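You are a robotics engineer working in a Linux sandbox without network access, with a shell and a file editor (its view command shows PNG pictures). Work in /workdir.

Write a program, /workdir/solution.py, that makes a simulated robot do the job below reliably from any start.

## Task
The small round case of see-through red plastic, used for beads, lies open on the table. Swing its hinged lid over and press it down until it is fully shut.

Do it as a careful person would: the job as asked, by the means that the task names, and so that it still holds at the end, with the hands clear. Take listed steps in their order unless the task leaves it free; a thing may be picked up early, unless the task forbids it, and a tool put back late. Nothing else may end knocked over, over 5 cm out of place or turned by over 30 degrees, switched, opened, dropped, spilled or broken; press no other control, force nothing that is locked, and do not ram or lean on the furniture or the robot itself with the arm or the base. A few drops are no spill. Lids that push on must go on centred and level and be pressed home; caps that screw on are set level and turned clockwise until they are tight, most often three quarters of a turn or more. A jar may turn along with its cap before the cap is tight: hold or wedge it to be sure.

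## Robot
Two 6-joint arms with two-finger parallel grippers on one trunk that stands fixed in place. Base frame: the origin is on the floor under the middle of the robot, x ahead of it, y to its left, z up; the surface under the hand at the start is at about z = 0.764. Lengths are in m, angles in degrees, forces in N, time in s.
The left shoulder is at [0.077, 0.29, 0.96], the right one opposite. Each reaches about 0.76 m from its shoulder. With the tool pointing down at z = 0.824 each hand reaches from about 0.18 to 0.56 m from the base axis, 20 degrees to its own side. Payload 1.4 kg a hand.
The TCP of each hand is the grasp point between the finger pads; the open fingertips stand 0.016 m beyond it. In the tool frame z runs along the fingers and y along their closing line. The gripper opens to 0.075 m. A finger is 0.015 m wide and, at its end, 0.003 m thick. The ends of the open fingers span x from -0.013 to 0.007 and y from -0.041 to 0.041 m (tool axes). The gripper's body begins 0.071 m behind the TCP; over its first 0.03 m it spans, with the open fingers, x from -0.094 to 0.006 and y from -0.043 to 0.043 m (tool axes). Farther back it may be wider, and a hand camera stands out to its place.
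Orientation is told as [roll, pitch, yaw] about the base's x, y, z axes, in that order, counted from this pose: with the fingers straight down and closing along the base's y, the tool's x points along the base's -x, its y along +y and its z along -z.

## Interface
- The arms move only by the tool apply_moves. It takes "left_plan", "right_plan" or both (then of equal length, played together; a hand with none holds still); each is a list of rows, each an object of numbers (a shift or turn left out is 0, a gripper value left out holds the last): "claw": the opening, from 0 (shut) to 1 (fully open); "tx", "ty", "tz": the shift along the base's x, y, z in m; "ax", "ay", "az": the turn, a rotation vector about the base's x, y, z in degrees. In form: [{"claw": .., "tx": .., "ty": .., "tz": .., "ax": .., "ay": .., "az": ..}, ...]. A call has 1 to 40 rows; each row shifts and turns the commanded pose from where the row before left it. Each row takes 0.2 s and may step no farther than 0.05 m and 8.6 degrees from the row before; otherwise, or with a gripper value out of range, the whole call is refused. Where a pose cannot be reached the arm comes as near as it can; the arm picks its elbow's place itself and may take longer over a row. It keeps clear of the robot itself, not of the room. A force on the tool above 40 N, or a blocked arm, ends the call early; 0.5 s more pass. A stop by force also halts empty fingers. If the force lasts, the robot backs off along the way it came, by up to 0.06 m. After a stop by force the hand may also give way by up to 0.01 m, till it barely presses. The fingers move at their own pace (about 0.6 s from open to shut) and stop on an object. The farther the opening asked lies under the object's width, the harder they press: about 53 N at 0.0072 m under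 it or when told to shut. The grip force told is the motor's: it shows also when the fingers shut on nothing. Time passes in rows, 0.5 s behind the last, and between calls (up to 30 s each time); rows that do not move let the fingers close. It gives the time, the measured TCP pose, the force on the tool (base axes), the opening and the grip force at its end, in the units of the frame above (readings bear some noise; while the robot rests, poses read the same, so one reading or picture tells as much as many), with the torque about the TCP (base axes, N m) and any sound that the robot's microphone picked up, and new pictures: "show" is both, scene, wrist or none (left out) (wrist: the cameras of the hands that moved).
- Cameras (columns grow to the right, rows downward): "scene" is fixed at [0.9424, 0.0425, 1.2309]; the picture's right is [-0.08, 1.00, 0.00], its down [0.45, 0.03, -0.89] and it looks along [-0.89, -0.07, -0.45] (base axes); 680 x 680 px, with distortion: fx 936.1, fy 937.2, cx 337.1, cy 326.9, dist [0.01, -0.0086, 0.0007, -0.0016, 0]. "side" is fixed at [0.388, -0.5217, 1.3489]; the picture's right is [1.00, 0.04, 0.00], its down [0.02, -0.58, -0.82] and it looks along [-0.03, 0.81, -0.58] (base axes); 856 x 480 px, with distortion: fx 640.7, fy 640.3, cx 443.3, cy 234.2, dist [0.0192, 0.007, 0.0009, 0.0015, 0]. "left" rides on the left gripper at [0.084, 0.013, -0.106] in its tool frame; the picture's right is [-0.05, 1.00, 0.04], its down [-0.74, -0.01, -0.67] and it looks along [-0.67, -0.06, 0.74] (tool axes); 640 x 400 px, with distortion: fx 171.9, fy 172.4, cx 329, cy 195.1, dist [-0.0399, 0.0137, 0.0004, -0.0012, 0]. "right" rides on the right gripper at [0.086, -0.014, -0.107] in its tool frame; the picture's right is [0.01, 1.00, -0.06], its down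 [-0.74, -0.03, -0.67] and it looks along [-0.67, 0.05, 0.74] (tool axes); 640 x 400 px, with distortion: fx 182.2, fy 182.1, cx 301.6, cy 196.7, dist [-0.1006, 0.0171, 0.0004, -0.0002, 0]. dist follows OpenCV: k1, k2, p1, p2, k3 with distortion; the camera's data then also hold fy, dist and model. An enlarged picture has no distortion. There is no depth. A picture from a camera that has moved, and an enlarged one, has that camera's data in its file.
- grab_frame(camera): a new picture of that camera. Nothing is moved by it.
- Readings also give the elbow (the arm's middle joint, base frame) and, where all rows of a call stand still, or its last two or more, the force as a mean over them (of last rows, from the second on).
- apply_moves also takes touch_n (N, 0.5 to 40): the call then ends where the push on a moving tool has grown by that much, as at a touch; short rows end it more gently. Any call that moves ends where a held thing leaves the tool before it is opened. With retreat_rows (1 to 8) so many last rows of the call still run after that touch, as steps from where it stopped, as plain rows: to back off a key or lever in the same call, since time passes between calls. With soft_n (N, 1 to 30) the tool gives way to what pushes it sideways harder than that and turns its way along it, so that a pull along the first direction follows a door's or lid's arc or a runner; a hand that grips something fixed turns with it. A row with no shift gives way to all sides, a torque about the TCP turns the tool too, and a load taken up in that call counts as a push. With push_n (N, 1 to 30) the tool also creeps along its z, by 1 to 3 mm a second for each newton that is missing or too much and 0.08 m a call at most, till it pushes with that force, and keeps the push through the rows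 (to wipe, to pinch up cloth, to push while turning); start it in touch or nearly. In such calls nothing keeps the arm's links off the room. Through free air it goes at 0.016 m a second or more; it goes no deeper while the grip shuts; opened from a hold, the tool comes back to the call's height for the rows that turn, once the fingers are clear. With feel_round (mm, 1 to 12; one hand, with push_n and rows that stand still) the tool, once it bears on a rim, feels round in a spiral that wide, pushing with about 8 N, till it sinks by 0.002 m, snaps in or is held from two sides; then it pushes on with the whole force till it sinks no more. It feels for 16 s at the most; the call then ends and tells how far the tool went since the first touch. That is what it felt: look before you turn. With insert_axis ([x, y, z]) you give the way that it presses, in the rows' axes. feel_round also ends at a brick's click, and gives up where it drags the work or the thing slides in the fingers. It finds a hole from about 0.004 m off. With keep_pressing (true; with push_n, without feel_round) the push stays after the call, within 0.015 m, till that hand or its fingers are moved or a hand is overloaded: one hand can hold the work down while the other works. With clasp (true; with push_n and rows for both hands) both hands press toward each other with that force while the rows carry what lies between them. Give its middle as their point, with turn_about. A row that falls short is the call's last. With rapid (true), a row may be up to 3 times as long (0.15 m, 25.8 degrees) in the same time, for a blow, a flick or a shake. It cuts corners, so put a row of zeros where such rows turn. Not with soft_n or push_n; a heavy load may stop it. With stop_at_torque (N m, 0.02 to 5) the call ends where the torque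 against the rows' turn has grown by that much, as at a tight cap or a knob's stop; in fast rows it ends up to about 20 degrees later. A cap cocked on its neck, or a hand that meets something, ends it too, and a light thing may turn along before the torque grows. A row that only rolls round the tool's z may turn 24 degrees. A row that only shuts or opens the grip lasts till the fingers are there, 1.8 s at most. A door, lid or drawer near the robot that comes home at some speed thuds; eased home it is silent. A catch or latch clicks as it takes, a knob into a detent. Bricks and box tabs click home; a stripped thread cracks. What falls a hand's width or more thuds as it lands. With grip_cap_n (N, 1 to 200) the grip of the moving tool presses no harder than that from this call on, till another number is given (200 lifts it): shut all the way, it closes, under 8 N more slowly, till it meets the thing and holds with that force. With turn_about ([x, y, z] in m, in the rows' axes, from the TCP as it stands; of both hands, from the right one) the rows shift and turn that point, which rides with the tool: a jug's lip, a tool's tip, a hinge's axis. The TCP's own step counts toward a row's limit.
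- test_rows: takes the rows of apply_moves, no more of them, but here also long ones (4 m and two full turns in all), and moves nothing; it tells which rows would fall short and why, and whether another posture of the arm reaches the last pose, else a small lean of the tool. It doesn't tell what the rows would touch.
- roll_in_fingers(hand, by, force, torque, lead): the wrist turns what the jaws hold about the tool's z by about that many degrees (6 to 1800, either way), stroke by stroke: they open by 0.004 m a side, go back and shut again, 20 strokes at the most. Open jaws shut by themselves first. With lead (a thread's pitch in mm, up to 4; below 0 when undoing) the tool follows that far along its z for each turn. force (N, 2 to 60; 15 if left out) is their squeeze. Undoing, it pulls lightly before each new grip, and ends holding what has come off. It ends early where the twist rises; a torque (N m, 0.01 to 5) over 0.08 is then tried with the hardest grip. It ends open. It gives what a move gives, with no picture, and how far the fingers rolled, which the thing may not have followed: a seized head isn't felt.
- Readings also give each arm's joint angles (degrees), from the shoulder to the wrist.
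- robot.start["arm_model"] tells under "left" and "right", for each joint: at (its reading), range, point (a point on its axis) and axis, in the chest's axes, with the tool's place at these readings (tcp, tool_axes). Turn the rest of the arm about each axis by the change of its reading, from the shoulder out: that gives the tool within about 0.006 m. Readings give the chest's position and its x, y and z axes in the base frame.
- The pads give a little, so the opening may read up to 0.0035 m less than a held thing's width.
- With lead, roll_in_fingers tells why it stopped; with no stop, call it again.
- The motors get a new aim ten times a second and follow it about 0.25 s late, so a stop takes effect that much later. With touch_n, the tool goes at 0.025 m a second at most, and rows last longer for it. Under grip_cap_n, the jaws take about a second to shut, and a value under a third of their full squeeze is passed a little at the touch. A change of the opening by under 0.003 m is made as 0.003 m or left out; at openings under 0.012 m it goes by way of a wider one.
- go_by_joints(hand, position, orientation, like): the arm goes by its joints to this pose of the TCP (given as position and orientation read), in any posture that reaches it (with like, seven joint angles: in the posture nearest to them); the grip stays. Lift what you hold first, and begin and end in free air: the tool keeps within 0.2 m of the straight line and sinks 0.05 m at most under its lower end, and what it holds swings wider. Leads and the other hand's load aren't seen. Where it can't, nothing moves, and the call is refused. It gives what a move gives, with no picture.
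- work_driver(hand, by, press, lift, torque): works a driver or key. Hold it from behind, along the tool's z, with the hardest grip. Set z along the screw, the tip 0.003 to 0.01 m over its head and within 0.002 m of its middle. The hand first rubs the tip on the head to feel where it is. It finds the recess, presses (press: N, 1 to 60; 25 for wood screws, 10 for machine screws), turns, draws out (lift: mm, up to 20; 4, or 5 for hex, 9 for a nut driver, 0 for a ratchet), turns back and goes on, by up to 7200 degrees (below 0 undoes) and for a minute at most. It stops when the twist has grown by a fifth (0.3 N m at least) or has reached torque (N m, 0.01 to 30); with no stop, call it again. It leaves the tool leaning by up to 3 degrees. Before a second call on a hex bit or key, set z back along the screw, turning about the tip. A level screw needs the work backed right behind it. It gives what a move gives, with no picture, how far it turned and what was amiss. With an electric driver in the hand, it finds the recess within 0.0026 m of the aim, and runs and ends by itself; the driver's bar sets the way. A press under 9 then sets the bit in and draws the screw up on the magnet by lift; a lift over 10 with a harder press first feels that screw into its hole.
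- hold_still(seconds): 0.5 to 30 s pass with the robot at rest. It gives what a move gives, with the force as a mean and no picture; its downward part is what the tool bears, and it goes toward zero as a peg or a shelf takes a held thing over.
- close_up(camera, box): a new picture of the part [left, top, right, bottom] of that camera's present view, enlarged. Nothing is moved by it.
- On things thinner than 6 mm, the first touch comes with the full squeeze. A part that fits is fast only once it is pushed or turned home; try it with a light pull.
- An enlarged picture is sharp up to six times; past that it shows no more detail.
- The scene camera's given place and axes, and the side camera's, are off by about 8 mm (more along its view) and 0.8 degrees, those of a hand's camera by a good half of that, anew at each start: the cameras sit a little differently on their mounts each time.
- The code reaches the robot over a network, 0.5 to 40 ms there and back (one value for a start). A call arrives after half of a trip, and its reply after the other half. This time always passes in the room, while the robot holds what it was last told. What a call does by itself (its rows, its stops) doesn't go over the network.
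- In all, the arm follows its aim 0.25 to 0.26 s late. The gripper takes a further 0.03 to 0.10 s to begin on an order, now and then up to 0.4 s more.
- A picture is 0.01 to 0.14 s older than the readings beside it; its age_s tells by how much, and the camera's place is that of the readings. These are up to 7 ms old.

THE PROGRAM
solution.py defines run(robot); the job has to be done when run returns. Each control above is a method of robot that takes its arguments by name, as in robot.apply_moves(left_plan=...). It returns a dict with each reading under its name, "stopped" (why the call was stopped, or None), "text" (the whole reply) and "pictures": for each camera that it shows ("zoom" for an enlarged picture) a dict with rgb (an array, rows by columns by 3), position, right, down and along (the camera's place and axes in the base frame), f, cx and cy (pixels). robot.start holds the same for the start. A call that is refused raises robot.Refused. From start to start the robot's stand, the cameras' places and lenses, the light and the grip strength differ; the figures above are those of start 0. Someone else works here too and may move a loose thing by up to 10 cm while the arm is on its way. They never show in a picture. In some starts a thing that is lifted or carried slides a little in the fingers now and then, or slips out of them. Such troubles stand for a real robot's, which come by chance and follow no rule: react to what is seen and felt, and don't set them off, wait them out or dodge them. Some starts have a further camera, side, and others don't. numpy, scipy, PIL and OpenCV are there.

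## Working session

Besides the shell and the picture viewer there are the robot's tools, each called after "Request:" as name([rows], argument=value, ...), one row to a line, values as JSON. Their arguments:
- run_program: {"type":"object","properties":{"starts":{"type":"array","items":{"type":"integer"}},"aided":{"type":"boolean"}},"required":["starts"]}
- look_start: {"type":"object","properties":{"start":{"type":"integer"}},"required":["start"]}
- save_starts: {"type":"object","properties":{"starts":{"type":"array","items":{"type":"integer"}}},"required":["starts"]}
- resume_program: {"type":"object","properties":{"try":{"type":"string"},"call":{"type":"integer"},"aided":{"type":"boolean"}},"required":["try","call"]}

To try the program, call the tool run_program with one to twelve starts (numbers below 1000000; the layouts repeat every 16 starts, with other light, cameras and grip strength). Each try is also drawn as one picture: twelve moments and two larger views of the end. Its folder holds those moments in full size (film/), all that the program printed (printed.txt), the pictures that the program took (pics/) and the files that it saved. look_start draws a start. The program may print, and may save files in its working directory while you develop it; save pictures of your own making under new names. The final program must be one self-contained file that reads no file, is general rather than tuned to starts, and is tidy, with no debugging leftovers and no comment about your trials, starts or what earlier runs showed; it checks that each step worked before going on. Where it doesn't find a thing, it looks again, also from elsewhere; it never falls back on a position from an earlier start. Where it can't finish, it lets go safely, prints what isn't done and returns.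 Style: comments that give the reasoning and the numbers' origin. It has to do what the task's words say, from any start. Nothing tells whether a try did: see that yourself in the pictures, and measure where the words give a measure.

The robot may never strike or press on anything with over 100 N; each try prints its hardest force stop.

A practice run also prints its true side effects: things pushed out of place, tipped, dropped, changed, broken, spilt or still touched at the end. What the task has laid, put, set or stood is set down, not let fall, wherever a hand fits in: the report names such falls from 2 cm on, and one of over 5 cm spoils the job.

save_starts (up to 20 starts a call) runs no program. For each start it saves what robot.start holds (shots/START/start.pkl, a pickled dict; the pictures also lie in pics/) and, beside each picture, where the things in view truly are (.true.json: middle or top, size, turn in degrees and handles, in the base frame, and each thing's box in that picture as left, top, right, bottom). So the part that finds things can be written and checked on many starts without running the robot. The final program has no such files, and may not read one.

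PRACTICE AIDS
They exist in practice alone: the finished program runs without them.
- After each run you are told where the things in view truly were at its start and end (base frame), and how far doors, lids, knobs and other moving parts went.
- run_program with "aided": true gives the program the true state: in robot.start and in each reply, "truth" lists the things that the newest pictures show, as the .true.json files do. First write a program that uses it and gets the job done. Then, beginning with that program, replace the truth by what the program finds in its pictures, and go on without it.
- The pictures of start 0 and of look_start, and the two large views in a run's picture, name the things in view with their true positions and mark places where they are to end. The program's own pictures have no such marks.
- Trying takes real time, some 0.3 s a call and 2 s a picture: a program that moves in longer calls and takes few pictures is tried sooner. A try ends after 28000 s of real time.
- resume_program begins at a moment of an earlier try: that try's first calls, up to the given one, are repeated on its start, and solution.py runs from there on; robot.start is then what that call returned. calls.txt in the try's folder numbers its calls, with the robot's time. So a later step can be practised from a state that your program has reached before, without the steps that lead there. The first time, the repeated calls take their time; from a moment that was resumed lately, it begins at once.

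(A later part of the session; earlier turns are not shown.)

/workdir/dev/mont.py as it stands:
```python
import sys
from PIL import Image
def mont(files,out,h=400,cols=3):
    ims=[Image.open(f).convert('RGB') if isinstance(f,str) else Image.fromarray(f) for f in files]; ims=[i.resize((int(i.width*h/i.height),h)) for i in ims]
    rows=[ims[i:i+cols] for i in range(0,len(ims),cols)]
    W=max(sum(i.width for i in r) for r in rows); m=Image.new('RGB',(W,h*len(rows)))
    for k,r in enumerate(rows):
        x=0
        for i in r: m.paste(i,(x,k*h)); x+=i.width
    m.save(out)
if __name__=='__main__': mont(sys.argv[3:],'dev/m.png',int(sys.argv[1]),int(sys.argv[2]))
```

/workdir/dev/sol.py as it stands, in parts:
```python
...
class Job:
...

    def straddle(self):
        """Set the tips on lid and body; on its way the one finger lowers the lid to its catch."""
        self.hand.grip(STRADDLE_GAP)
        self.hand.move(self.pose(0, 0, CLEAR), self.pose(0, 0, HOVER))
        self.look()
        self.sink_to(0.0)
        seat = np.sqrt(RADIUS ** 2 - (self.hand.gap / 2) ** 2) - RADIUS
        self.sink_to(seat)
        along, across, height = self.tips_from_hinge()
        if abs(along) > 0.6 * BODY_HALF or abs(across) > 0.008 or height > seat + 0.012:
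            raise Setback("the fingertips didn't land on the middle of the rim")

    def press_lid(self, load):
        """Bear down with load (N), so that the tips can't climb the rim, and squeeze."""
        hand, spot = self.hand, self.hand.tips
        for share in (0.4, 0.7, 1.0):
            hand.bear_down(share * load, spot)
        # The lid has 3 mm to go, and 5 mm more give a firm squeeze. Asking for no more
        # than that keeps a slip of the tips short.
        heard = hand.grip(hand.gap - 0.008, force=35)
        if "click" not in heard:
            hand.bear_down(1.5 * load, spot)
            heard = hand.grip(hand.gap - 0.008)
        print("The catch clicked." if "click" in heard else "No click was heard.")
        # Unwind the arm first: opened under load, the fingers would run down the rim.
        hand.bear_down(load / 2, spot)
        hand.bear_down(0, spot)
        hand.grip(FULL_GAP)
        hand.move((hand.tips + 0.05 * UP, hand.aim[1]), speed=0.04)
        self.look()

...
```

```bash
cd /workdir && diff <(cat dev/sol.py dev/trace.py) solution.py; nproc; free -g
```

```text
591a592,610
> def swing_lid(self):
>     b = FULL_GAP / 2; h = self.hand
>     h.move(self.pose(0, 0.03 - b, CLEAR)); self.look()
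>     h.move(self.pose(0, 0.03 - b, CLEAR), self.pose(0, 0.03 - b, 0.012)); self.look()
>     for H in (0.018, 0.023, 0.028, 0.033, 0.039, 0.046, 0.054):
>         lid = (LID[:13] - HINGE) @ turn("x", -self.case[6]).T
>         y = np.interp(max(H, 0.03), lid[:, 2], lid[:, 1])
>         l0 = LAST['lid']; p0 = LAST['piv']
>         h.move(self.pose(0, 0.022 - b, H), self.pose(0, y - 0.006 - b, H), speed=0.02)
>         log('PROBE h', round(self.tips_from_hinge()[2] * 1000), 'dlid', round(LAST['lid'] - l0), 'dy', round(1000 * (LAST['piv'][1] - p0[1])))
>         done = LAST['lid'] < l0 - 3
>         h.move(self.pose(0, 0.022 - b, H), speed=0.02)
>         if done: break
>     h.move(self.pose(0, 0.022 - b, 0.056))
>     for y, z in ((0.008, 0.054), (0, 0.052), (-0.012, 0.048), (-0.021, 0.04), (-0.022, 0.028), (-0.022, 0.012)):
>         h.move(self.pose(0, y - b, z), speed=0.025); log('  at', self.tips_from_hinge() * 1000 + [0, 37.5, 0])
>     h.move(self.pose(0, -0.015 - b, CLEAR), self.pose(0, 0, CLEAR), speed=0.08)
>     self.look()
> Job.swing_lid = swing_lid
2
               total        used        free      shared  buff/cache   available
Mem:               3           0           3           0           0           3
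Swap:              0           0           0
```

```bash
cd /workdir && ls runs/007_start17/pics | tr '\n' ' '; python dev/mont.py 420 3 runs/007_start31/pics/006_zoom.png runs/007_start31/pics/007_zoom.png runs/007_start31/pics/014_zoom.png $(ls runs/007_start17/pics/*zoom.png | head -3)
```

```text
000_left.json 000_left.png 000_right.json 000_right.png 000_scene.json 000_scene.png 000_side.json 000_side.png 001_scene.json 001_scene.png 008_zoom.json 008_zoom.png 009_zoom.json 009_zoom.png 013_scene.json 013_scene.png 018_zoom.json 018_zoom.png 023_scene.json 023_scene.png 028_zoom.json 028_zoom.png 033_scene.json 033_scene.png 034_side.json 034_side.png 037_zoom.json 037_zoom.png 043_zoom.json 043_zoom.png 044_zoom.json 044_zoom.png 046_zoom.json 046_zoom.png 048_zoom.json 048_zoom.png 072_zoom.json 072_zoom.png 076_zoom.json 076_zoom.png 078_zoom.json 078_zoom.png 081_zoom.json 081_zoom.png 093_scene.json 093_scene.png 100_zoom.json 100_zoom.png 
```

View /workdir/dev/m.png

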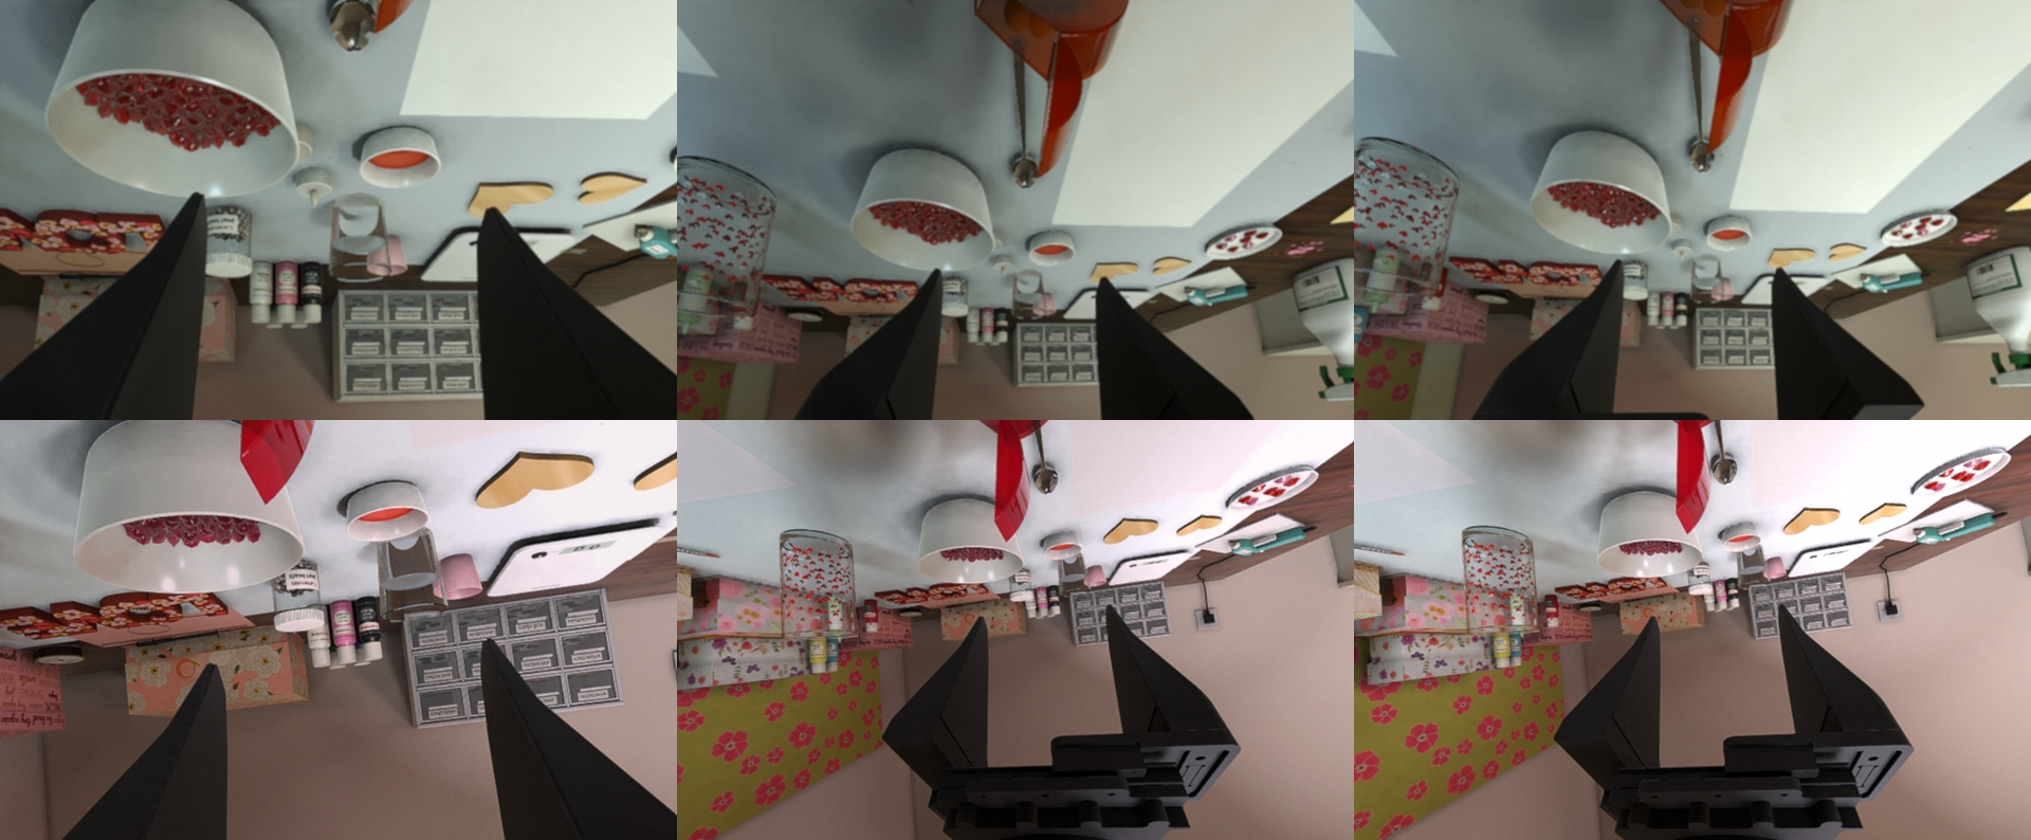

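```bash
cd /workdir && for s in 18 22 25 26; do echo == $s; grep -n -A40 "  at " runs/007_start$s/log.txt | grep -v "^[0-9]*-swing_lid" | awk 'NR<=26' | sed 's/^[0-9]*[-:]//; s/piv//; s/press_lid//; s/straddle//' | cut -c1-170; done
```

```text
== 18
  at [-1.7  8.4 46.4]
  at [-1.   0.4 46.3]
  at [ -1.6 -11.4  42.8]
  at [ -1.  -20.9  34.7]
  at [  0.2 -20.3  29. ]
  at [  1.9 -19.9  21.1]
   look 0.97 hinge [548.5 -77.3 829.1] ang [-1.6  1.4 -5.2 58.5] tips [-0.7 -1.  83.1] lag [-0.5 -0.3  3.5]
grip/ r 42.1 [544.1 -76.7 928.2] F [1.4 0.4 0.8] gap 0.072 0.0 lid 58.5  [0.543, -0.075, 0.831] yaw -97.0 tilt 0  
 r 43.6 [545.  -76.7 898.3] F [1.1 0.4 3.2] gap 0.072 0.1 lid 58.5  [0.543, -0.075, 0.831] yaw -97.0 tilt 0  
   look 0.97 hinge [547.8 -77.6 829. ] ang [-1.7  1.2 -5.6 59. ] tips [ 2.   0.2 53.3] lag [ 1.4 -0.2  8.2]
sink_to/ r 46.0 [543.6 -75.7 846.2] F [5.  1.9 1.7] gap 0.072 0.1 lid 23.2  [0.543, -0.075, 0.831] yaw -97.0 tilt 0  
   look 0.95 hinge [546.1 -75.9 828.9] ang [-1.7  1.1 -5.4 24. ] tips [ 2.4 -0.4  1.3] lag [2.  0.8 9.3]
sink_to/ r 47.5 [543.8 -76.4 828.5] F [1.1 0.7 3.2] gap 0.072 0.4 lid 4.1  [0.545, -0.075, 0.831] yaw -97.0 tilt 1  
   look 0.9 hinge [547.1 -75.5 829.5] ang [-1.7  2.4 -4.8  4.3] tips [  1.9  -1.7 -16.9] lag [ 4.7 -0.6 13.8]
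bear_down/ r 48.5 [544.1 -77.3 828.1] F [-0.8  0.1  3. ] gap 0.0723 0.7 lid 4.1  [0.545, -0.075, 0.831] yaw -97.0 tilt 1  
bear_down/ r 49.6 [542.5 -76.8 827.3] F [ 0.6 -0.1  4.7] gap 0.0723 1.5 lid 4.0  [0.543, -0.075, 0.831] yaw -97.0 tilt 0  
bear_down/ r 50.7 [542.3 -77.3 826.5] F [-4.2 -2.4  5.5] gap 0.0723 1.5 lid 3.9  [0.543, -0.075, 0.831] yaw -97.0 tilt 0  
grip/ r 52.1 [549.9 -77.2 835.2] F [-2.5 -1.9  8.3] gap 0.0627 0.0 lid 4.3  [0.544, -0.074, 0.831] yaw -95.0 tilt 1  stopped in row 2 (right hand): the held thing left th
withdraw r 52.8 [549.7 -77.  835.1] F [ 0.4  0.1 -0. ] gap 0.0627 0.0 lid 4.3  [0.543, -0.074, 0.831] yaw -95.0 tilt 0  
grip/withdraw r 54.1 [549.5 -76.5 834.9] F [1.6 0.8 0.6] gap 0.0747 0.1 lid 4.3  [0.543, -0.074, 0.831] yaw -95.0 tilt 0  
withdraw r 56.8 [ 465.6 -125.2  963.5] F [ 4.1  2.9 -0.1] gap 0.0747 0.1 lid 4.3  [0.543, -0.074, 0.831] yaw -95.0 tilt 0  
approach r 60.3 [548.3 -69.5 963.9] F [-0.2  1.  -0.9] gap 0.0747 0.1 lid 4.3  [0.543, -0.074, 0.831] yaw -95.0 tilt 0  
   look 0.82 hinge [549.3 -79.9 829.1] ang [-0.5  1.4 -2.9  3.6] tips [  4.   10.8 119. ] lag [-4.3 -3.5  1.2]
grip/ r 61.6 [548.4 -69.1 963.7] F [-4.2 -2.9 -1.3] gap 0.0717 0.1 lid 4.3  [0.543, -0.074, 0.831] yaw -95.0 tilt 0  
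 r 64.0 [540.5 -77.4 895.8] F [0.5 1.3 1.9] gap 0.0717 0.0 lid 4.3  [0.543, -0.074, 0.831] yaw -95.0 tilt 0  
   look 0.91 hinge [549.7 -76.9 828.5] ang [-2.2  1.5 -3.6  4.8] tips [-4.5 -1.  51.2] lag [-4.2  2.3  5.6]
== 22
  at [-1.8  8.8 46.8]
  at [-1.4 -0.6 46.4]
  at [ -1.7 -12.3  42.8]
  at [ -1.4 -20.8  34.7]
  at [ -0.5 -22.   26.8]
  at [  1.1 -20.8  18.9]
   look 0.98 hinge [518.1 -20.2 839. ] ang [ 2.9  2.7 -6.3 57.6] tips [-1.1  0.7 82.6] lag [-0.5 -1.1  3.7]
grip/ r 40.8 [512.8 -19.7 937.9] F [-2.9 -2.8 -0.9] gap 0.072 0.1 lid 57.6  [0.514, -0.018, 0.839] yaw -96.0 tilt 0  
 r 42.3 [513.4 -19.9 905. ] F [1.1 1.3 0.9] gap 0.072 0.2 lid 57.6  [0.514, -0.018, 0.839] yaw -96.0 tilt 0  
   look 0.97 hinge [518.3 -21.1 838.6] ang [ 2.8  2.6 -6.5 58. ] tips [-0.5  1.5 50.3] lag [-0.2  0.6  4.9]
sink_to/ r 44.8 [513.7 -20.2 857.7] F [-0.6  0.   2.6] gap 0.072 0.1 lid 23.2  [0.514, -0.018, 0.839] yaw -96.0 tilt 0  
   look 0.91 hinge [518.2 -20.  838.3] ang [ 2.6  2.9 -6.7 24.2] tips [0.  0.2 3.3] lag [-0.2  1.9  7.9]
sink_to/ r 46.5 [514.8 -21.7 836.7] F [-7.2 -6.3  1.7] gap 0.072 0.5 lid 4.1  [0.515, -0.018, 0.839] yaw -95.0 tilt 0  
   look 0.95 hinge [518.1 -19.6 837.2] ang [ 2.9  3.  -6.   4.4] tips [  1.5  -1.6 -16.6] lag [ 1.   0.5 11. ]
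bear_down/ r 47.8 [514.4 -21.4 836.5] F [4.1 3.5 2.8] gap 0.072 0.7 lid 3.9  [0.515, -0.018, 0.839] yaw -95.0 tilt 0  
bear_down/ r 49.0 [514.  -21.  835.5] F [3.  2.  5.7] gap 0.0723 1.4 lid 3.8  [0.515, -0.018, 0.839] yaw -95.0 tilt 0  
bear_down/ r 50.1 [513.6 -21.5 834.9] F [1.  1.3 7.2] gap 0.0723 1.6 lid 3.8  [0.515, -0.018, 0.839] yaw -95.0 tilt 0  
grip/ r 52.0 [518.9 -19.7 842.9] F [0.2 0.3 8.1] gap 0.0621 0.0 lid -0.0  [0.515, -0.017, 0.839] yaw -92.0 tilt 1 click stopped in row 3 (right hand): the held thing left
withdraw r 53.2 [517.4 -20.1 841.2] F [2.3 2.1 0.4] gap 0.065 0.3 lid -0.0  [0.516, -0.017, 0.839] yaw -92.0 tilt 0  
grip/withdraw r 54.5 [516.2 -20.3 840.6] F [-0.6  0.   0.3] gap 0.0749 0.1 lid -0.0  [0.516, -0.017, 0.839] yaw -92.0 tilt 0  
withdraw r 57.3 [433.7 -72.  969.4] F [7.3 5.9 2.5] gap 0.0749 0.0 lid -0.0  [0.516, -0.017, 0.839] yaw -92.0 tilt 0  
approach r 60.7 [489.6 -50.1 959.3] F [-7.8 -4.1 -2.8] gap 0.0749 0.1 lid -0.0  [0.516, -0.017, 0.839] yaw -92.0 tilt 0  
   look 0.86 hinge [522.5 -22.1 837.5] ang [ 3.   2.7 -3.2 -0.5] tips [-26.8 -29.5 105.7] lag [-5.6 -1.  -3.8]
grip/ r 62.1 [489.7 -50.2 958.6] F [-2.8 -1.7 -1.2] gap 0.072 0.0 lid -0.0  [0.516, -0.017, 0.839] yaw -92.0 tilt 0  
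 r 64.4 [515.6 -23.3 901.9] F [2.  1.8 2.5] gap 0.072 0.1 lid -0.0  [0.516, -0.017, 0.839] yaw -92.0 tilt 0  
   look 0.96 hinge [520.6 -17.6 837.6] ang [ 2.1  2.7 -3.5  0.5] tips [-0.4 -5.2 48.1] lag [-2.7 -0.6  3.2]
== 25
  at [ 1.6  7.3 58.1]
  at [ 0.9  0.1 55.1]
  at [  2.  -11.9  52.2]
  at [ -0.2 -18.9  44. ]
  at [  3.5 -22.4  37.9]
  at [  1.8 -22.7  20.3]
   look 0.98 hinge [507.2  43.7 845.1] ang [ 0.7  2.4 -1.9 56.8] tips [-0.9  0.6 73.8] lag [ 0.1 -1.  -5.3]
grip/ l 31.9 [501.9  44.3 934.9] F [ 4.1 -3.4  0.5] gap 0.072 0.1 lid 56.6  [0.501, 0.042, 0.847] yaw -90.0 tilt 0  
 l 33.5 [504.2  42.5 913.7] F [ 4.7 -3.2  2. ] gap 0.072 0.1 lid 56.6  [0.501, 0.042, 0.847] yaw -90.0 tilt 0  
   look 0.97 hinge [506.1  42.8 844. ] ang [ 0.8  2.6 -2.2 57.1] tips [ 2.6 -0.3 53.6] lag [ 1.5 -1.3  7.4]
sink_to/ l 35.9 [502.1  42.  860.2] F [0.2 0.5 1.8] gap 0.072 0.1 lid 20.5  [0.501, 0.042, 0.847] yaw -90.0 tilt 0  
   look 0.91 hinge [505.2  42.5 844.4] ang [ 0.7  3.1 -2.3 21.2] tips [ 1.4 -0.6 -0.3] lag [ 2.1 -2.2  7.5]
sink_to/ l 37.4 [503.6  42.1 844. ] F [ 1.6 -0.3  2.6] gap 0.072 0.0 lid 4.2  [0.503, 0.042, 0.847] yaw -90.0 tilt 1  
   look 0.92 hinge [505.7  43.7 844.9] ang [-0.1  4.1 -2.4  4.5] tips [  2.6  -1.7 -17. ] lag [ 5.1 -2.8 11.8]
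bear_down/ l 38.5 [502.6  41.2 843.8] F [ 5.1 -3.6  4.4] gap 0.072 0.8 lid 4.0  [0.502, 0.042, 0.847] yaw -90.0 tilt 0  
bear_down/ l 39.6 [502.2  42.4 842.8] F [-3.8  2.7  4.1] gap 0.072 0.9 lid 3.9  [0.501, 0.042, 0.847] yaw -90.0 tilt 0  
bear_down/ l 40.7 [502.3  42.9 842.1] F [-1.1  1.6  7.5] gap 0.0722 1.6 lid 3.7  [0.501, 0.042, 0.847] yaw -90.0 tilt 0  
grip/ l 42.3 [507.9  42.5 848.9] F [-0.4 -0.2  8.6] gap 0.063 0.1 lid -0.0  [0.501, 0.042, 0.847] yaw -92.0 tilt 1 click stopped in row 3 (left hand): the held thing left
withdraw l 43.0 [507.8  42.3 848.8] F [0.2 0.  0.5] gap 0.063 0.2 lid -0.0  [0.502, 0.042, 0.847] yaw -92.0 tilt 0  
grip/withdraw l 44.3 [504.6  44.3 846.1] F [ 0.6 -0.9  0.3] gap 0.075 0.1 lid -0.0  [0.502, 0.042, 0.847] yaw -92.0 tilt 0  
withdraw l 47.0 [422.3  95.4 979.8] F [ 5.2 -3.2  2.2] gap 0.075 0.1 lid -0.0  [0.502, 0.042, 0.847] yaw -92.0 tilt 0  
approach l 52.4 [492.3  45.2 960.8] F [-6.6  5.9 -2.3] gap 0.075 0.0 lid -0.0  [0.502, 0.042, 0.847] yaw -92.0 tilt 0  
   look 0.8 hinge [502.6  36.2 843.5] ang [  -2.7   -0.9 -182.6    0.5] tips [  4.9  -9.  101.5] lag [-6.6  2.5 -1.8]
grip/ l 53.7 [492.7  44.6 961.4] F [-1.8  2.4 -0.3] gap 0.072 0.1 lid -0.0  [0.502, 0.042, 0.847] yaw -92.0 tilt 0  
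 l 55.6 [495.4  36.7 908.3] F [0.6 0.6 1.6] gap 0.072 0.0 lid -0.0  [0.502, 0.042, 0.847] yaw -92.0 tilt 0  
   look 0.83 hinge [506.8  42.  845.8] ang [  -0.3   -3.5 -183.6   -1.1] tips [ 6.4  5.2 46.5] lag [-2.5  1.1  3.7]
== 26
  at [-0.8  9.  49.7]
  at [ 0.1  0.8 48. ]
  at [  0.7 -10.9  44.8]
  at [ -0.2 -20.   36.6]
  at [  0.7 -20.7  29.5]
  at [  1.2 -19.9  18.7]
   look 0.97 hinge [478.6 -44.4 841.4] ang [ 4.1  1.3 -6.2 58.9] tips [-1.  -1.  82.8] lag [-0.1 -1.3  3.2]
grip/ r 37.1 [472.9 -45.6 940.6] F [-4.  -4.4 -1.5] gap 0.072 0.1 lid 59.0  [0.474, -0.048, 0.839] yaw -93.0 tilt 0  
 r 38.6 [475.2 -44.7 910.4] F [0.1 1.6 2.2] gap 0.072 0.1 lid 59.0  [0.474, -0.048, 0.839] yaw -93.0 tilt 0  
   look 0.95 hinge [479.  -45.9 841.2] ang [ 4.2  1.3 -6.5 59.5] tips [ 1.   2.  53.2] lag [1.7 0.4 8. ]
sink_to/ r 41.1 [474.1 -45.9 857.6] F [0.7 0.9 1.9] gap 0.072 0.0 lid 21.5  [0.474, -0.048, 0.839] yaw -93.0 tilt 0  
   look 0.96 hinge [478.3 -44.3 841.2] ang [ 4.2  1.  -6.5 22.3] tips [ 0.9 -0.8  0.5] lag [1.9 1.  8.4]
sink_to/ r 42.5 [476.6 -44.7 840.6] F [-1.4 -0.5  3.4] gap 0.072 0.2 lid 4.0  [0.475, -0.046, 0.839] yaw -92.0 tilt 0  
   look 0.94 hinge [477.9 -41.7 840.9] ang [ 4.1  0.6 -5.4  4.4] tips [  4.1  -1.9 -16.2] lag [ 5.3  1.3 12.6]
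bear_down/ r 43.6 [475.9 -45.5 839.7] F [-3.3 -1.8  1.1] gap 0.0721 0.4 lid 4.0  [0.474, -0.046, 0.839] yaw -92.0 tilt 0  
bear_down/ r 44.7 [475.8 -45.  838.9] F [-1.8  0.1  4.5] gap 0.0721 1.5 lid 4.0  [0.475, -0.046, 0.839] yaw -92.0 tilt 0  
bear_down/ r 45.8 [475.5 -44.9 837.8] F [-0.8 -0.8  6. ] gap 0.0723 1.5 lid 3.8  [0.475, -0.047, 0.839] yaw -92.0 tilt 0  
grip/ r 47.1 [476.6 -44.  839.8] F [-2.3 -1.2  7.8] gap 0.0657 10.5 lid -0.0  [0.476, -0.047, 0.839] yaw -92.0 tilt 1 click 
bear_down/ r 48.7 [476.6 -44.1 841.6] F [1.  1.3 3.7] gap 0.0651 6.8 lid -0.0  [0.475, -0.047, 0.839] yaw -92.0 tilt 0  
bear_down/ r 50.9 [478.5 -43.7 843.6] F [-0.1  0.   0.9] gap 0.0643 3.2 lid -0.0  [0.477, -0.047, 0.84] yaw -92.0 tilt 1  stopped in row 5 (right hand): the held thing le
withdraw r 51.6 [478.5 -43.6 843.5] F [-0.2 -0.   0.6] gap 0.0643 2.5 lid -0.0  [0.477, -0.047, 0.84] yaw -92.0 tilt 1  
grip/withdraw r 52.9 [478.4 -43.5 843.5] F [-0.2 -0.1  0.1] gap 0.075 0.0 lid -0.0  [0.475, -0.047, 0.839] yaw -92.0 tilt 0  
withdraw r 55.6 [400.6 -94.4 979.2] F [5.6 3.6 1.9] gap 0.075 0.0 lid -0.0  [0.475, -0.047, 0.839] yaw -92.0 tilt 0  
approach r 61.3 [470.6 -45.5 965.3] F [-7.5 -4.6 -3.2] gap 0.075 0.1 lid -0.0  [0.475, -0.047, 0.839] yaw -92.0 tilt 0  
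   look 0.86 hinge [481.7 -46.2 841.1] ang [ 4.1  1.8 -5.2 -2. ] tips [ -6.6   0.6 108.1] lag [-1.2 -1.1  2.3]
grip/ r 62.6 [471.1 -45.1 965.2] F [-3.9 -2.5 -1.8] gap 0.072 0.2 lid -0.0  [0.475, -0.047, 0.839] yaw -92.0 tilt 0  
```

```bash
cd /workdir && ls runs/006_start18; for s in 17 18 19 20 24 28; do echo == $s; (cat runs/006_start$s/log.txt 2>/dev/null || cat runs/006_start$s/printed.txt) | tail -14 | cut -c1-160; done
```

```text
calls.txt
film
film.png
log.txt
pics
printed.txt
rec.pkl
snaps.pkl
solution.py
== 17
sweep t 12.0 err [2.5 1.6 8.2] [-0.4 -0.4  0.2] F [0.1 0.2 2.4] lid 129.8 piv [0.541, -0.005, 0.834] yaw -89.0 tilt 11 gap 0.075 0.0 
back t 14.9 err [-1.4 -0.5 -7.2] [0.5 0.6 0.5] F [ 8.6 -8.8 -0.3] lid 128.7 piv [0.541, 0.01, 0.832] yaw -90.0 tilt 0 gap 0.075 0.0 
down t 17.9 err [ 2.1 -2.  10.4] [-0.1 -0.9  0.3] F [-3.5  0.7  2.6] lid 128.7 piv [0.542, 0.01, 0.832] yaw -90.0 tilt 1 gap 0.075 0.0 
0 t 18.7 err [ 3.2 -2.3 14.5] [-0.2 -1.2  0.2] F [-0.5 -0.4  3.4] lid 128.7 piv [0.543, 0.01, 0.832] yaw -90.0 tilt 1 gap 0.075 0.1 
F8 t 22.1 err [ 20.4 -13.   32. ] [-3.5 -5.9  0.4] F [-4.1  2.6  6.3] lid 128.4 piv [0.54, 0.01, 0.832] yaw -90.0 tilt 1 gap 0.075 0.0 
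  moved [-12.8   5.2 -16.2] [-4.53, 3.15, 5.33]
g0.0715 t 23.3 err [ 20.  -12.2  32.6] [-3.  -5.7  0.5] F [-0.9  0.1  6.6] lid 130.0 piv [0.54, 0.01, 0.832] yaw -90.0 tilt 1 gap 0.0711 0.2 
g0.068 t 24.4 err [ 20.4 -11.2  32.9] [-2.7 -5.8  0.4] F [ 2.3 -1.6  6.9] lid 130.0 piv [0.54, 0.011, 0.833] yaw -90.0 tilt 2 gap 0.0677 11.3 
STOP stopped in row 2 (left hand): the held thing left the tool; the commanded pose is now the measured one
g0.0645 t 25.4 err [0. 0. 0.] [-3.1 -6.6  0.7] F [-2.5  1.4 -1.3] lid 129.4 piv [0.548, 0.004, 0.832] yaw -82.0 tilt 0 gap 0.0648 0.1 {'stopped in row 2 (left h
g0.061 t 26.6 err [-0.8  0.8 -0.3] [-3.1 -6.4  0.6] F [-3.2  1.6 -0.3] lid 129.4 piv [0.548, 0.004, 0.832] yaw -82.0 tilt 0 gap 0.0608 0.1 
open t 27.7 err [-0.9  0.4 -0.2] [-3.1 -6.4  0.6] F [-2.2  1.3 -0.1] lid 129.4 piv [0.548, 0.004, 0.832] yaw -82.0 tilt 0 gap 0.0748 0.2 
unload t 29.1 err [-1.5  2.1 -7.3] [-2.8 -5.1  0.5] F [ 7.8 -6.6 -1.7] lid 129.4 piv [0.548, 0.004, 0.832] yaw -82.0 tilt 0 gap 0.0748 0.1 
up t 30.6 err [ -1.9   2.9 -12.8] [-2.7 -5.1  0.5] F [-5.   4.6 -2.1] lid 129.4 piv [0.548, 0.004, 0.832] yaw -82.0 tilt 0 gap 0.0748 0.1 
== 18
sweep t 9.5 err [-0.1  1.5 -6.5] [-0.5  0.7 -0.3] F [ 4.7  3.3 -0.8] lid 94.1 piv [0.543, -0.075, 0.831] yaw -96.0 tilt 0 gap 0.075 0.0 
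sweep t 10.8 err [-0.7  0.8 -4.6] [-0.6  0.6 -0.3] F [ 4.2  3.6 -0.5] lid 58.8 piv [0.543, -0.075, 0.831] yaw -96.0 tilt 0 gap 0.075 0.0 
sweep t 12.1 err [3.1 2.5 8.7] [ 0.1 -0.9 -0.3] F [ 0.3 -0.2  2.3] lid 54.3 piv [0.543, -0.075, 0.831] yaw -96.0 tilt 0 gap 0.075 0.2 
back t 15.3 err [-0.6 -1.5  3. ] [ 0.2 -0.1  0.2] F [-9.3 -6.7 -0.7] lid 40.8 piv [0.543, -0.075, 0.831] yaw -96.0 tilt 0 gap 0.075 0.1 
down t 18.2 err [2.5 0.9 8. ] [ 0.3 -0.4  0.1] F [-0.1 -0.8  2.1] lid 4.4 piv [0.543, -0.075, 0.831] yaw -96.0 tilt 0 gap 0.075 0.1 
0 t 18.9 err [3.2 0.4 9.6] [ 0.2 -0.6 -0.1] F [0.  1.1 2.8] lid 4.2 piv [0.543, -0.075, 0.831] yaw -96.0 tilt 0 gap 0.075 0.0 
1 t 19.6 err [ 4.  -0.  12.7] [ 0.3 -0.8 -0.1] F [ 0.2 -0.4  2.8] lid 4.2 piv [0.543, -0.074, 0.831] yaw -95.0 tilt 0 gap 0.075 0.0 
F8 t 23.0 err [31.4 12.3 37.1] [ 3.2 -8.5 -1. ] F [-1.6 -1.4  5.8] lid 3.9 piv [0.541, -0.074, 0.831] yaw -96.0 tilt 1 gap 0.075 0.5 
  moved [-4.6 -2.3 -6.9] [-2.18, -1.58, 5.97]
g0.0715 t 24.1 err [31.3 12.5 37. ] [ 3.2 -8.4 -1. ] F [-2.2 -2.   6.3] lid 3.3 piv [0.541, -0.074, 0.831] yaw -96.0 tilt 1 gap 0.0738 15.5 
g0.068 t 25.4 err [31.3 13.2 37.1] [ 3.4 -8.4 -0.8] F [-1.4 -1.1  5.3] lid 0.3 piv [0.541, -0.074, 0.831] yaw -96.0 tilt 1 gap 0.0711 24.6 {'heard': 'click'}
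open t 26.3 err [29.6 14.7 36.3] [ 4.  -7.7 -0.4] F [-0.9 -1.1  4.5] lid -0.0 piv [0.538, -0.068, 0.833] yaw -96.0 tilt 5 gap 0.075 0.1 
unload t 29.2 err [-4.3 -1.5 -5. ] [-0.1  1.2 -0.1] F [-2.4 -2.  -0.5] lid -0.0 piv [0.542, -0.074, 0.831] yaw -98.0 tilt 0 gap 0.075 0.1 
up t 30.9 err [ -2.2  -1.8 -10.8] [-0.2  1.4 -0. ] F [-1.3 -0.1 -2.7] lid -0.0 piv [0.542, -0.074, 0.831] yaw -98.0 tilt 0 gap 0.075 0.0 
== 19
sweep t 10.8 err [-1.9  2.6  2.6] [ 0.   0.3 -0.1] F [-4.4  3.6  0.4] lid 75.6 piv [0.506, 0.072, 0.844] yaw -83.0 tilt 0 gap 0.0749 0.1 
sweep t 12.1 err [ 1.2 -0.3  7.8] [-0.4 -0.3 -0.2] F [ 1.9 -0.9  2.1] lid 52.3 piv [0.506, 0.072, 0.844] yaw -83.0 tilt 0 gap 0.0749 0.2 
back t 15.3 err [ 0.5 -0.4 -4.2] [0.6 0.5 0.4] F [ 5.8 -4.4  1.1] lid 52.3 piv [0.506, 0.072, 0.844] yaw -83.0 tilt 0 gap 0.0749 0.0 
down t 18.3 err [ 1.7 -1.1  6.1] [-0.2 -0.6  0.4] F [-0.5  0.5  1.9] lid 38.8 piv [0.506, 0.072, 0.844] yaw -83.0 tilt 0 gap 0.0749 0.1 
0 t 19.0 err [ 1.4 -0.7  6.8] [-0.1 -0.6  0.4] F [-0.7 -0.2  2.5] lid 34.3 piv [0.506, 0.072, 0.844] yaw -83.0 tilt 0 gap 0.0749 0.0 
1 t 19.7 err [ 2.9 -1.8  9.5] [-0.3 -0.9  0.4] F [ 1.5 -0.9  2.9] lid 32.1 piv [0.506, 0.07, 0.844] yaw -82.0 tilt 0 gap 0.0749 0.1 
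2 t 20.4 err [ 3.4 -1.7 10. ] [-0.2 -1.   0.3] F [-1.1  0.1  2.5] lid 21.2 piv [0.506, 0.066, 0.844] yaw -80.0 tilt 0 gap 0.0749 0.0 
3 t 21.1 err [ 4.6 -1.  12.5] [-0.1 -1.3  0.5] F [-0.4 -0.2  3.7] lid 21.2 piv [0.507, 0.065, 0.844] yaw -80.0 tilt 0 gap 0.0749 0.0 
F8 t 24.2 err [25.3 -9.8 30.1] [-2.3 -7.   0.8] F [-3.1  1.   6.2] lid 3.4 piv [0.504, 0.065, 0.844] yaw -81.0 tilt 2 gap 0.0749 0.0 
  moved [-8.7  5.2 -9.8] [-3.44, 2.43, 5.62]
g0.0715 t 25.5 err [24.8 -9.7 30. ] [-2.1 -6.8  0.6] F [-0.3  0.8  5.7] lid 0.4 piv [0.504, 0.064, 0.844] yaw -81.0 tilt 2 gap 0.0724 8.0 {'heard': 'click'}
open t 26.4 err [ 8.9 -3.9 10.4] [-0.5 -2.3  0.2] F [ 0.3 -0.6  1.3] lid -0.0 piv [0.509, 0.073, 0.844] yaw -98.0 tilt 0 gap 0.0749 0.0 
unload t 29.1 err [-2.9  0.  -8. ] [ 0.2  0.9 -0.1] F [ 2.5 -2.2 -1.2] lid -0.0 piv [0.515, 0.072, 0.845] yaw -98.0 tilt 4 gap 0.0749 0.0 
up t 31.1 err [-2.1 -0.3 -8.8] [ 0.2  0.9 -0.2] F [-0.1  1.4 -2.5] lid -0.0 piv [0.51, 0.073, 0.844] yaw -99.0 tilt 0 gap 0.0749 0.0 
== 20
sweep t 10.2 err [ 0.3  0.9 -4.1] [-0.5  0.3 -0.1] F [3.6 3.1 1.1] lid 72.1 piv [0.482, -0.023, 0.838] yaw -90.0 tilt 0 gap 0.075 0.1 
sweep t 11.6 err [3.  1.6 6.3] [ 0.2 -1.  -0.1] F [0.  0.5 1.6] lid 62.5 piv [0.482, -0.023, 0.838] yaw -90.0 tilt 0 gap 0.075 0.1 
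back t 14.8 err [0.7 0.5 1.9] [ 0.3 -0.3  0.4] F [-4.7 -4.2 -1. ] lid 53.4 piv [0.482, -0.023, 0.838] yaw -90.0 tilt 0 gap 0.075 0.1 
down t 17.7 err [2.7 3.1 7.2] [ 0.5 -0.5  0.4] F [0.2 0.8 1.5] lid 4.3 piv [0.482, -0.023, 0.838] yaw -90.0 tilt 0 gap 0.075 0.0 
0 t 18.4 err [3.  2.4 8.4] [ 0.5 -0.7  0.4] F [0.1 0.3 3.4] lid 4.2 piv [0.482, -0.023, 0.838] yaw -90.0 tilt 0 gap 0.075 0.0 
1 t 19.1 err [4.3 1.9 9.8] [ 0.3 -1.1  0.1] F [-0.7 -0.4  3.5] lid 4.2 piv [0.483, -0.021, 0.838] yaw -90.0 tilt 0 gap 0.075 0.1 
2 t 19.8 err [ 6.2  1.4 12.8] [ 0.2 -1.5 -0.1] F [ 0.9 -0.6  3.6] lid 4.1 piv [0.484, -0.021, 0.838] yaw -90.0 tilt 1 gap 0.075 0.1 
F8 t 23.0 err [27.1 14.7 32.3] [ 3.3 -7.2 -0.9] F [-1.1 -1.4  5.4] lid 3.9 piv [0.482, -0.021, 0.838] yaw -91.0 tilt 0 gap 0.075 0.3 
  moved [-5.3 -4.  -8.3] [-1.29, -1.39, 5.62]
g0.0715 t 24.1 err [27.  14.6 32.1] [ 3.3 -7.1 -0.9] F [-0.2 -1.   5.2] lid 3.1 piv [0.482, -0.021, 0.838] yaw -91.0 tilt 1 gap 0.0737 14.7 
g0.068 t 25.4 err [27.5 15.2 32.5] [ 3.5 -7.2 -0.8] F [-1.1 -0.7  6.1] lid -0.0 piv [0.482, -0.021, 0.838] yaw -91.0 tilt 0 gap 0.071 21.5 {'heard': 'click'}
open t 26.3 err [25.3 14.6 29.5] [ 3.3 -6.5 -0.6] F [-1.  -1.4  5.8] lid -0.0 piv [0.482, -0.021, 0.838] yaw -90.0 tilt 0 gap 0.075 0.3 
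unload t 29.2 err [-2.8 -1.5 -6.4] [-0.6  1.   0.1] F [ 2.1  1.2 -1.9] lid -0.0 piv [0.483, -0.02, 0.838] yaw -88.0 tilt 1 gap 0.075 0.1 
up t 30.9 err [-0.1 -0.7 -8.9] [-0.5  0.9  0.2] F [ 2.2  1.3 -1.6] lid -0.0 piv [0.483, -0.02, 0.838] yaw -88.0 tilt 0 gap 0.075 0.0 
== 24
sweep t 10.7 err [-0.1 -0.2 -3.8] [-0.6  0.4 -0.3] F [ 2.3  2.9 -0.3] lid 71.9 piv [0.459, -0.027, 0.841] yaw -96.0 tilt 0 gap 0.0749 0.0 
sweep t 12.0 err [1.7 1.1 6.1] [ 0.2 -0.8 -0.2] F [-0.7  1.   1.7] lid 59.0 piv [0.459, -0.027, 0.841] yaw -96.0 tilt 0 gap 0.0749 0.2 
back t 15.3 err [0.4 0.2 1.7] [ 0.3 -0.1  0. ] F [-3.9 -4.1  0.2] lid 50.8 piv [0.459, -0.027, 0.841] yaw -96.0 tilt 0 gap 0.0749 0.0 
down t 18.2 err [2.1 1.6 6.9] [ 0.4 -0.2 -0. ] F [-0.2  0.   2.2] lid 8.2 piv [0.459, -0.027, 0.841] yaw -96.0 tilt 0 gap 0.0749 0.0 
0 t 18.9 err [1.5 1.1 7.1] [ 0.3 -0.3 -0.1] F [1.3 0.7 1.7] lid 4.1 piv [0.459, -0.027, 0.841] yaw -96.0 tilt 0 gap 0.0749 0.1 
1 t 19.6 err [1.9 0.4 9.6] [ 0.1 -0.6 -0.2] F [0.9 0.2 2.2] lid 4.1 piv [0.459, -0.026, 0.841] yaw -96.0 tilt 0 gap 0.0749 0.0 
2 t 20.3 err [ 3.6  0.6 13.3] [ 0.1 -1.2 -0.3] F [2.8 2.2 3.5] lid 3.9 piv [0.461, -0.026, 0.841] yaw -96.0 tilt 1 gap 0.0749 0.1 
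F8 t 23.3 err [23.6 10.8 27.5] [ 2.5 -6.5 -0.9] F [-2.3 -2.9  6.5] lid 3.6 piv [0.456, -0.026, 0.841] yaw -96.0 tilt 2 gap 0.0749 0.3 
  moved [-6.4 -6.4 -9.3] [-2.2, -2.05, 6.17]
STOP stopped in row 3 (right hand): the held thing left the tool; the commanded pose is now the measured one
g0.0715 t 25.3 err [0. 0. 0.] [ 2.8 -7.9 -1.1] F [-0.1  0.6 -0.5] lid -0.0 piv [0.46, -0.026, 0.841] yaw -96.0 tilt 0 gap 0.0725 0.0 {'heard': 'click', 'stopped
open t 26.2 err [-0.1  0.1  0. ] [ 2.9 -7.8 -1. ] F [0.4 0.4 0.2] lid -0.0 piv [0.46, -0.026, 0.841] yaw -96.0 tilt 0 gap 0.0725 0.1 
unload t 27.1 err [-3.5 -3.8 -8.5] [ 1.6 -6.2 -0.9] F [ 4.9  2.9 -1.7] lid -0.0 piv [0.459, -0.026, 0.841] yaw -96.0 tilt 0 gap 0.0725 0.3 
up t 28.8 err [ -2.7  -3.6 -11.9] [ 1.9 -6.2 -0.8] F [-0.8 -1.3 -3.3] lid -0.0 piv [0.459, -0.026, 0.841] yaw -96.0 tilt 0 gap 0.0725 0.1 
== 28
sweep t 9.3 err [-0.1  1.2 -2.9] [-0.4  0.2 -0.3] F [ 2.5  4.1 -1.1] lid 102.0 piv [0.456, -0.044, 0.834] yaw -96.0 tilt 0 gap 0.0751 0.0 
sweep t 10.6 err [-1.   0.3 -3.8] [-0.4  0.2 -0.4] F [ 4.6  4.8 -0.5] lid 63.8 piv [0.456, -0.044, 0.834] yaw -96.0 tilt 0 gap 0.0751 0.0 
sweep t 11.9 err [2.1 1.3 5.4] [ 0.2 -0.7 -0.4] F [0.2 0.7 2.3] lid 44.9 piv [0.456, -0.044, 0.834] yaw -96.0 tilt 0 gap 0.0751 0.1 
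back t 15.1 err [-0.1 -2.2  2.3] [ 0.5 -0.2  0.1] F [-3.  -4.9 -0.7] lid 31.4 piv [0.456, -0.044, 0.834] yaw -96.0 tilt 0 gap 0.0751 0.1 
down t 18.0 err [1.4 1.3 6.7] [ 0.6 -0.3  0.1] F [ 0.6 -1.2  2.1] lid 4.2 piv [0.456, -0.044, 0.834] yaw -96.0 tilt 0 gap 0.0751 0.1 
0 t 18.7 err [3.6 0.2 9.5] [ 0.5 -0.8 -0.3] F [-0.2 -0.1  5.3] lid 3.9 piv [0.457, -0.044, 0.834] yaw -96.0 tilt 1 gap 0.0751 0.1 
1 t 19.4 err [ 5.7  0.3 13. ] [ 0.3 -1.4 -0.4] F [-0.6 -1.7  3.4] lid 3.9 piv [0.46, -0.045, 0.834] yaw -96.0 tilt 3 gap 0.0751 0.0 
F8 t 22.3 err [25.4 12.4 27.5] [ 3.2 -6.8 -1.1] F [-1.9 -1.8  5.4] lid 3.7 piv [0.454, -0.044, 0.834] yaw -96.0 tilt 1 gap 0.0751 0.4 
  moved [-5.5 -4.5 -8.4] [-1.71, -1.33, 5.69]
g0.0715 t 23.6 err [25.5 12.8 27.4] [ 3.1 -6.6 -1. ] F [-0.7 -2.   5.1] lid 2.8 piv [0.454, -0.044, 0.834] yaw -96.0 tilt 1 gap 0.0736 15.7 
g0.068 t 24.9 err [25.5 13.1 27.9] [ 3.2 -6.7 -0.9] F [-0.7  0.1  5.2] lid -0.0 piv [0.455, -0.045, 0.834] yaw -96.0 tilt 0 gap 0.0709 25.8 {'heard': 'click'}
open t 26.0 err [22.8 13.1 25.2] [ 3.3 -6.  -0.7] F [ 0.6 -1.5  5.8] lid -0.0 piv [0.454, -0.045, 0.834] yaw -96.0 tilt 0 gap 0.0751 0.0 
unload t 28.7 err [-4.4 -1.7 -7.2] [-0.5  1.2  0.2] F [ 1.1 -0.3 -3.2] lid -0.0 piv [0.454, -0.044, 0.834] yaw -94.0 tilt 0 gap 0.0751 0.0 
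up t 30.4 err [-1.4 -2.7 -9.6] [-0.5  1.   0.3] F [-0.3 -1.  -3.1] lid -0.0 piv [0.454, -0.044, 0.834] yaw -94.0 tilt 0 gap 0.0751 0.1 
```

```bash
cd /workdir && cat > dev/clut.py <<'E'
import sys,json,glob,numpy as np
for s in map(int,sys.argv[1:]):
    t={k['name']:k for f in glob.glob(f'shots/{s}/pics/*.true.json') for k in json.load(open(f))['things']}
    p=np.array(t['bead case lid']['pivot']); o=[]
    for n,k in t.items():
        if 'bead case' in n: continue
        c=k.get('middle') or k.get('top') or k.get('position')
        if c is None or 'size' not in k: continue
        c=np.array(c); sz=np.array(k['size']); d=c-p
        if np.hypot(*d[:2])<0.25 and sz[2]>0.03: o.append(f"{n[:14]} ({d[0]*1000:.0f},{d[1]*1000:.0f}) w{sz[0]*1000:.0f} h{sz[2]*1000:.0f}")
    print(s,'side' if glob.glob(f'shots/{s}/pics/*side.png') else '----',p,'; '.join(o))
E
python dev/clut.py $(seq 0 15)
```

```text
0 side [ 0.488 -0.008  0.842] 
1 side [0.541 0.01  0.832] 
2 side [ 0.543 -0.075  0.831] 
3 side [0.506 0.072 0.844] 
4 side [ 0.482 -0.023  0.838] 
5 side [ 0.517 -0.01   0.831] 
6 side [ 0.514 -0.018  0.839] 
7 side [ 0.52  -0.04   0.835] 
8 side [ 0.459 -0.027  0.841] 
9 side [0.501 0.042 0.847] 
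10 side [ 0.474 -0.048  0.839] 
11 side [ 0.52  -0.004  0.833] 
12 side [ 0.456 -0.044  0.834] 
13 side [0.474 0.071 0.845] 
14 side [ 0.476 -0.026  0.843] 
15 side [ 0.512 -0.014  0.843] 
```

```bash
cd /workdir && python -c "
import json,glob
t={k['name']:k for f in glob.glob('shots/2/pics/*.true.json') for k in json.load(open(f))['things']}
for n,k in t.items(): print({a:b for a,b in k.items() if a!='box'})
" | cut -c1-220; python dev/mont.py 300 4 $(for s in 1 2 3 4 6 7 8 9 10 12 13 15; do ls shots/$s/pics/*side.png; done)
```

```text
{'name': 'bead case lid', 'centre': [0.542, -0.078, 0.863], 'moves': 'turns', 'axis': [-0.99, 0.11, 0.0], 'pivot': [0.543, -0.075, 0.831], 'now': 121.1, 'shut_open': [0.0, 130.0]}
{'name': 'round bead case', 'centre': [0.543, -0.075, 0.792], 'size': [0.083, 0.024, 0.078], 'yaw': -96.0, 'tilt': 0, 'foot_top_z': [0.753, 0.831]}
{'name': 'sponge', 'centre': [0.561, 0.259, 0.769], 'corners': [[0.608, 0.233, 0.782], [0.603, 0.293, 0.756], [0.513, 0.284, 0.756], [0.519, 0.225, 0.77]], 'top_z': 0.785}
{'name': 'white paper strip', 'centre': [0.523, -0.45, 0.753], 'corners': [[0.609, -0.325, 0.753], [0.486, -0.303, 0.753], [0.438, -0.574, 0.753], [0.561, -0.596, 0.753]], 'top_z': 0.753, 'own_corners': [[0.486, -0.303, 
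```

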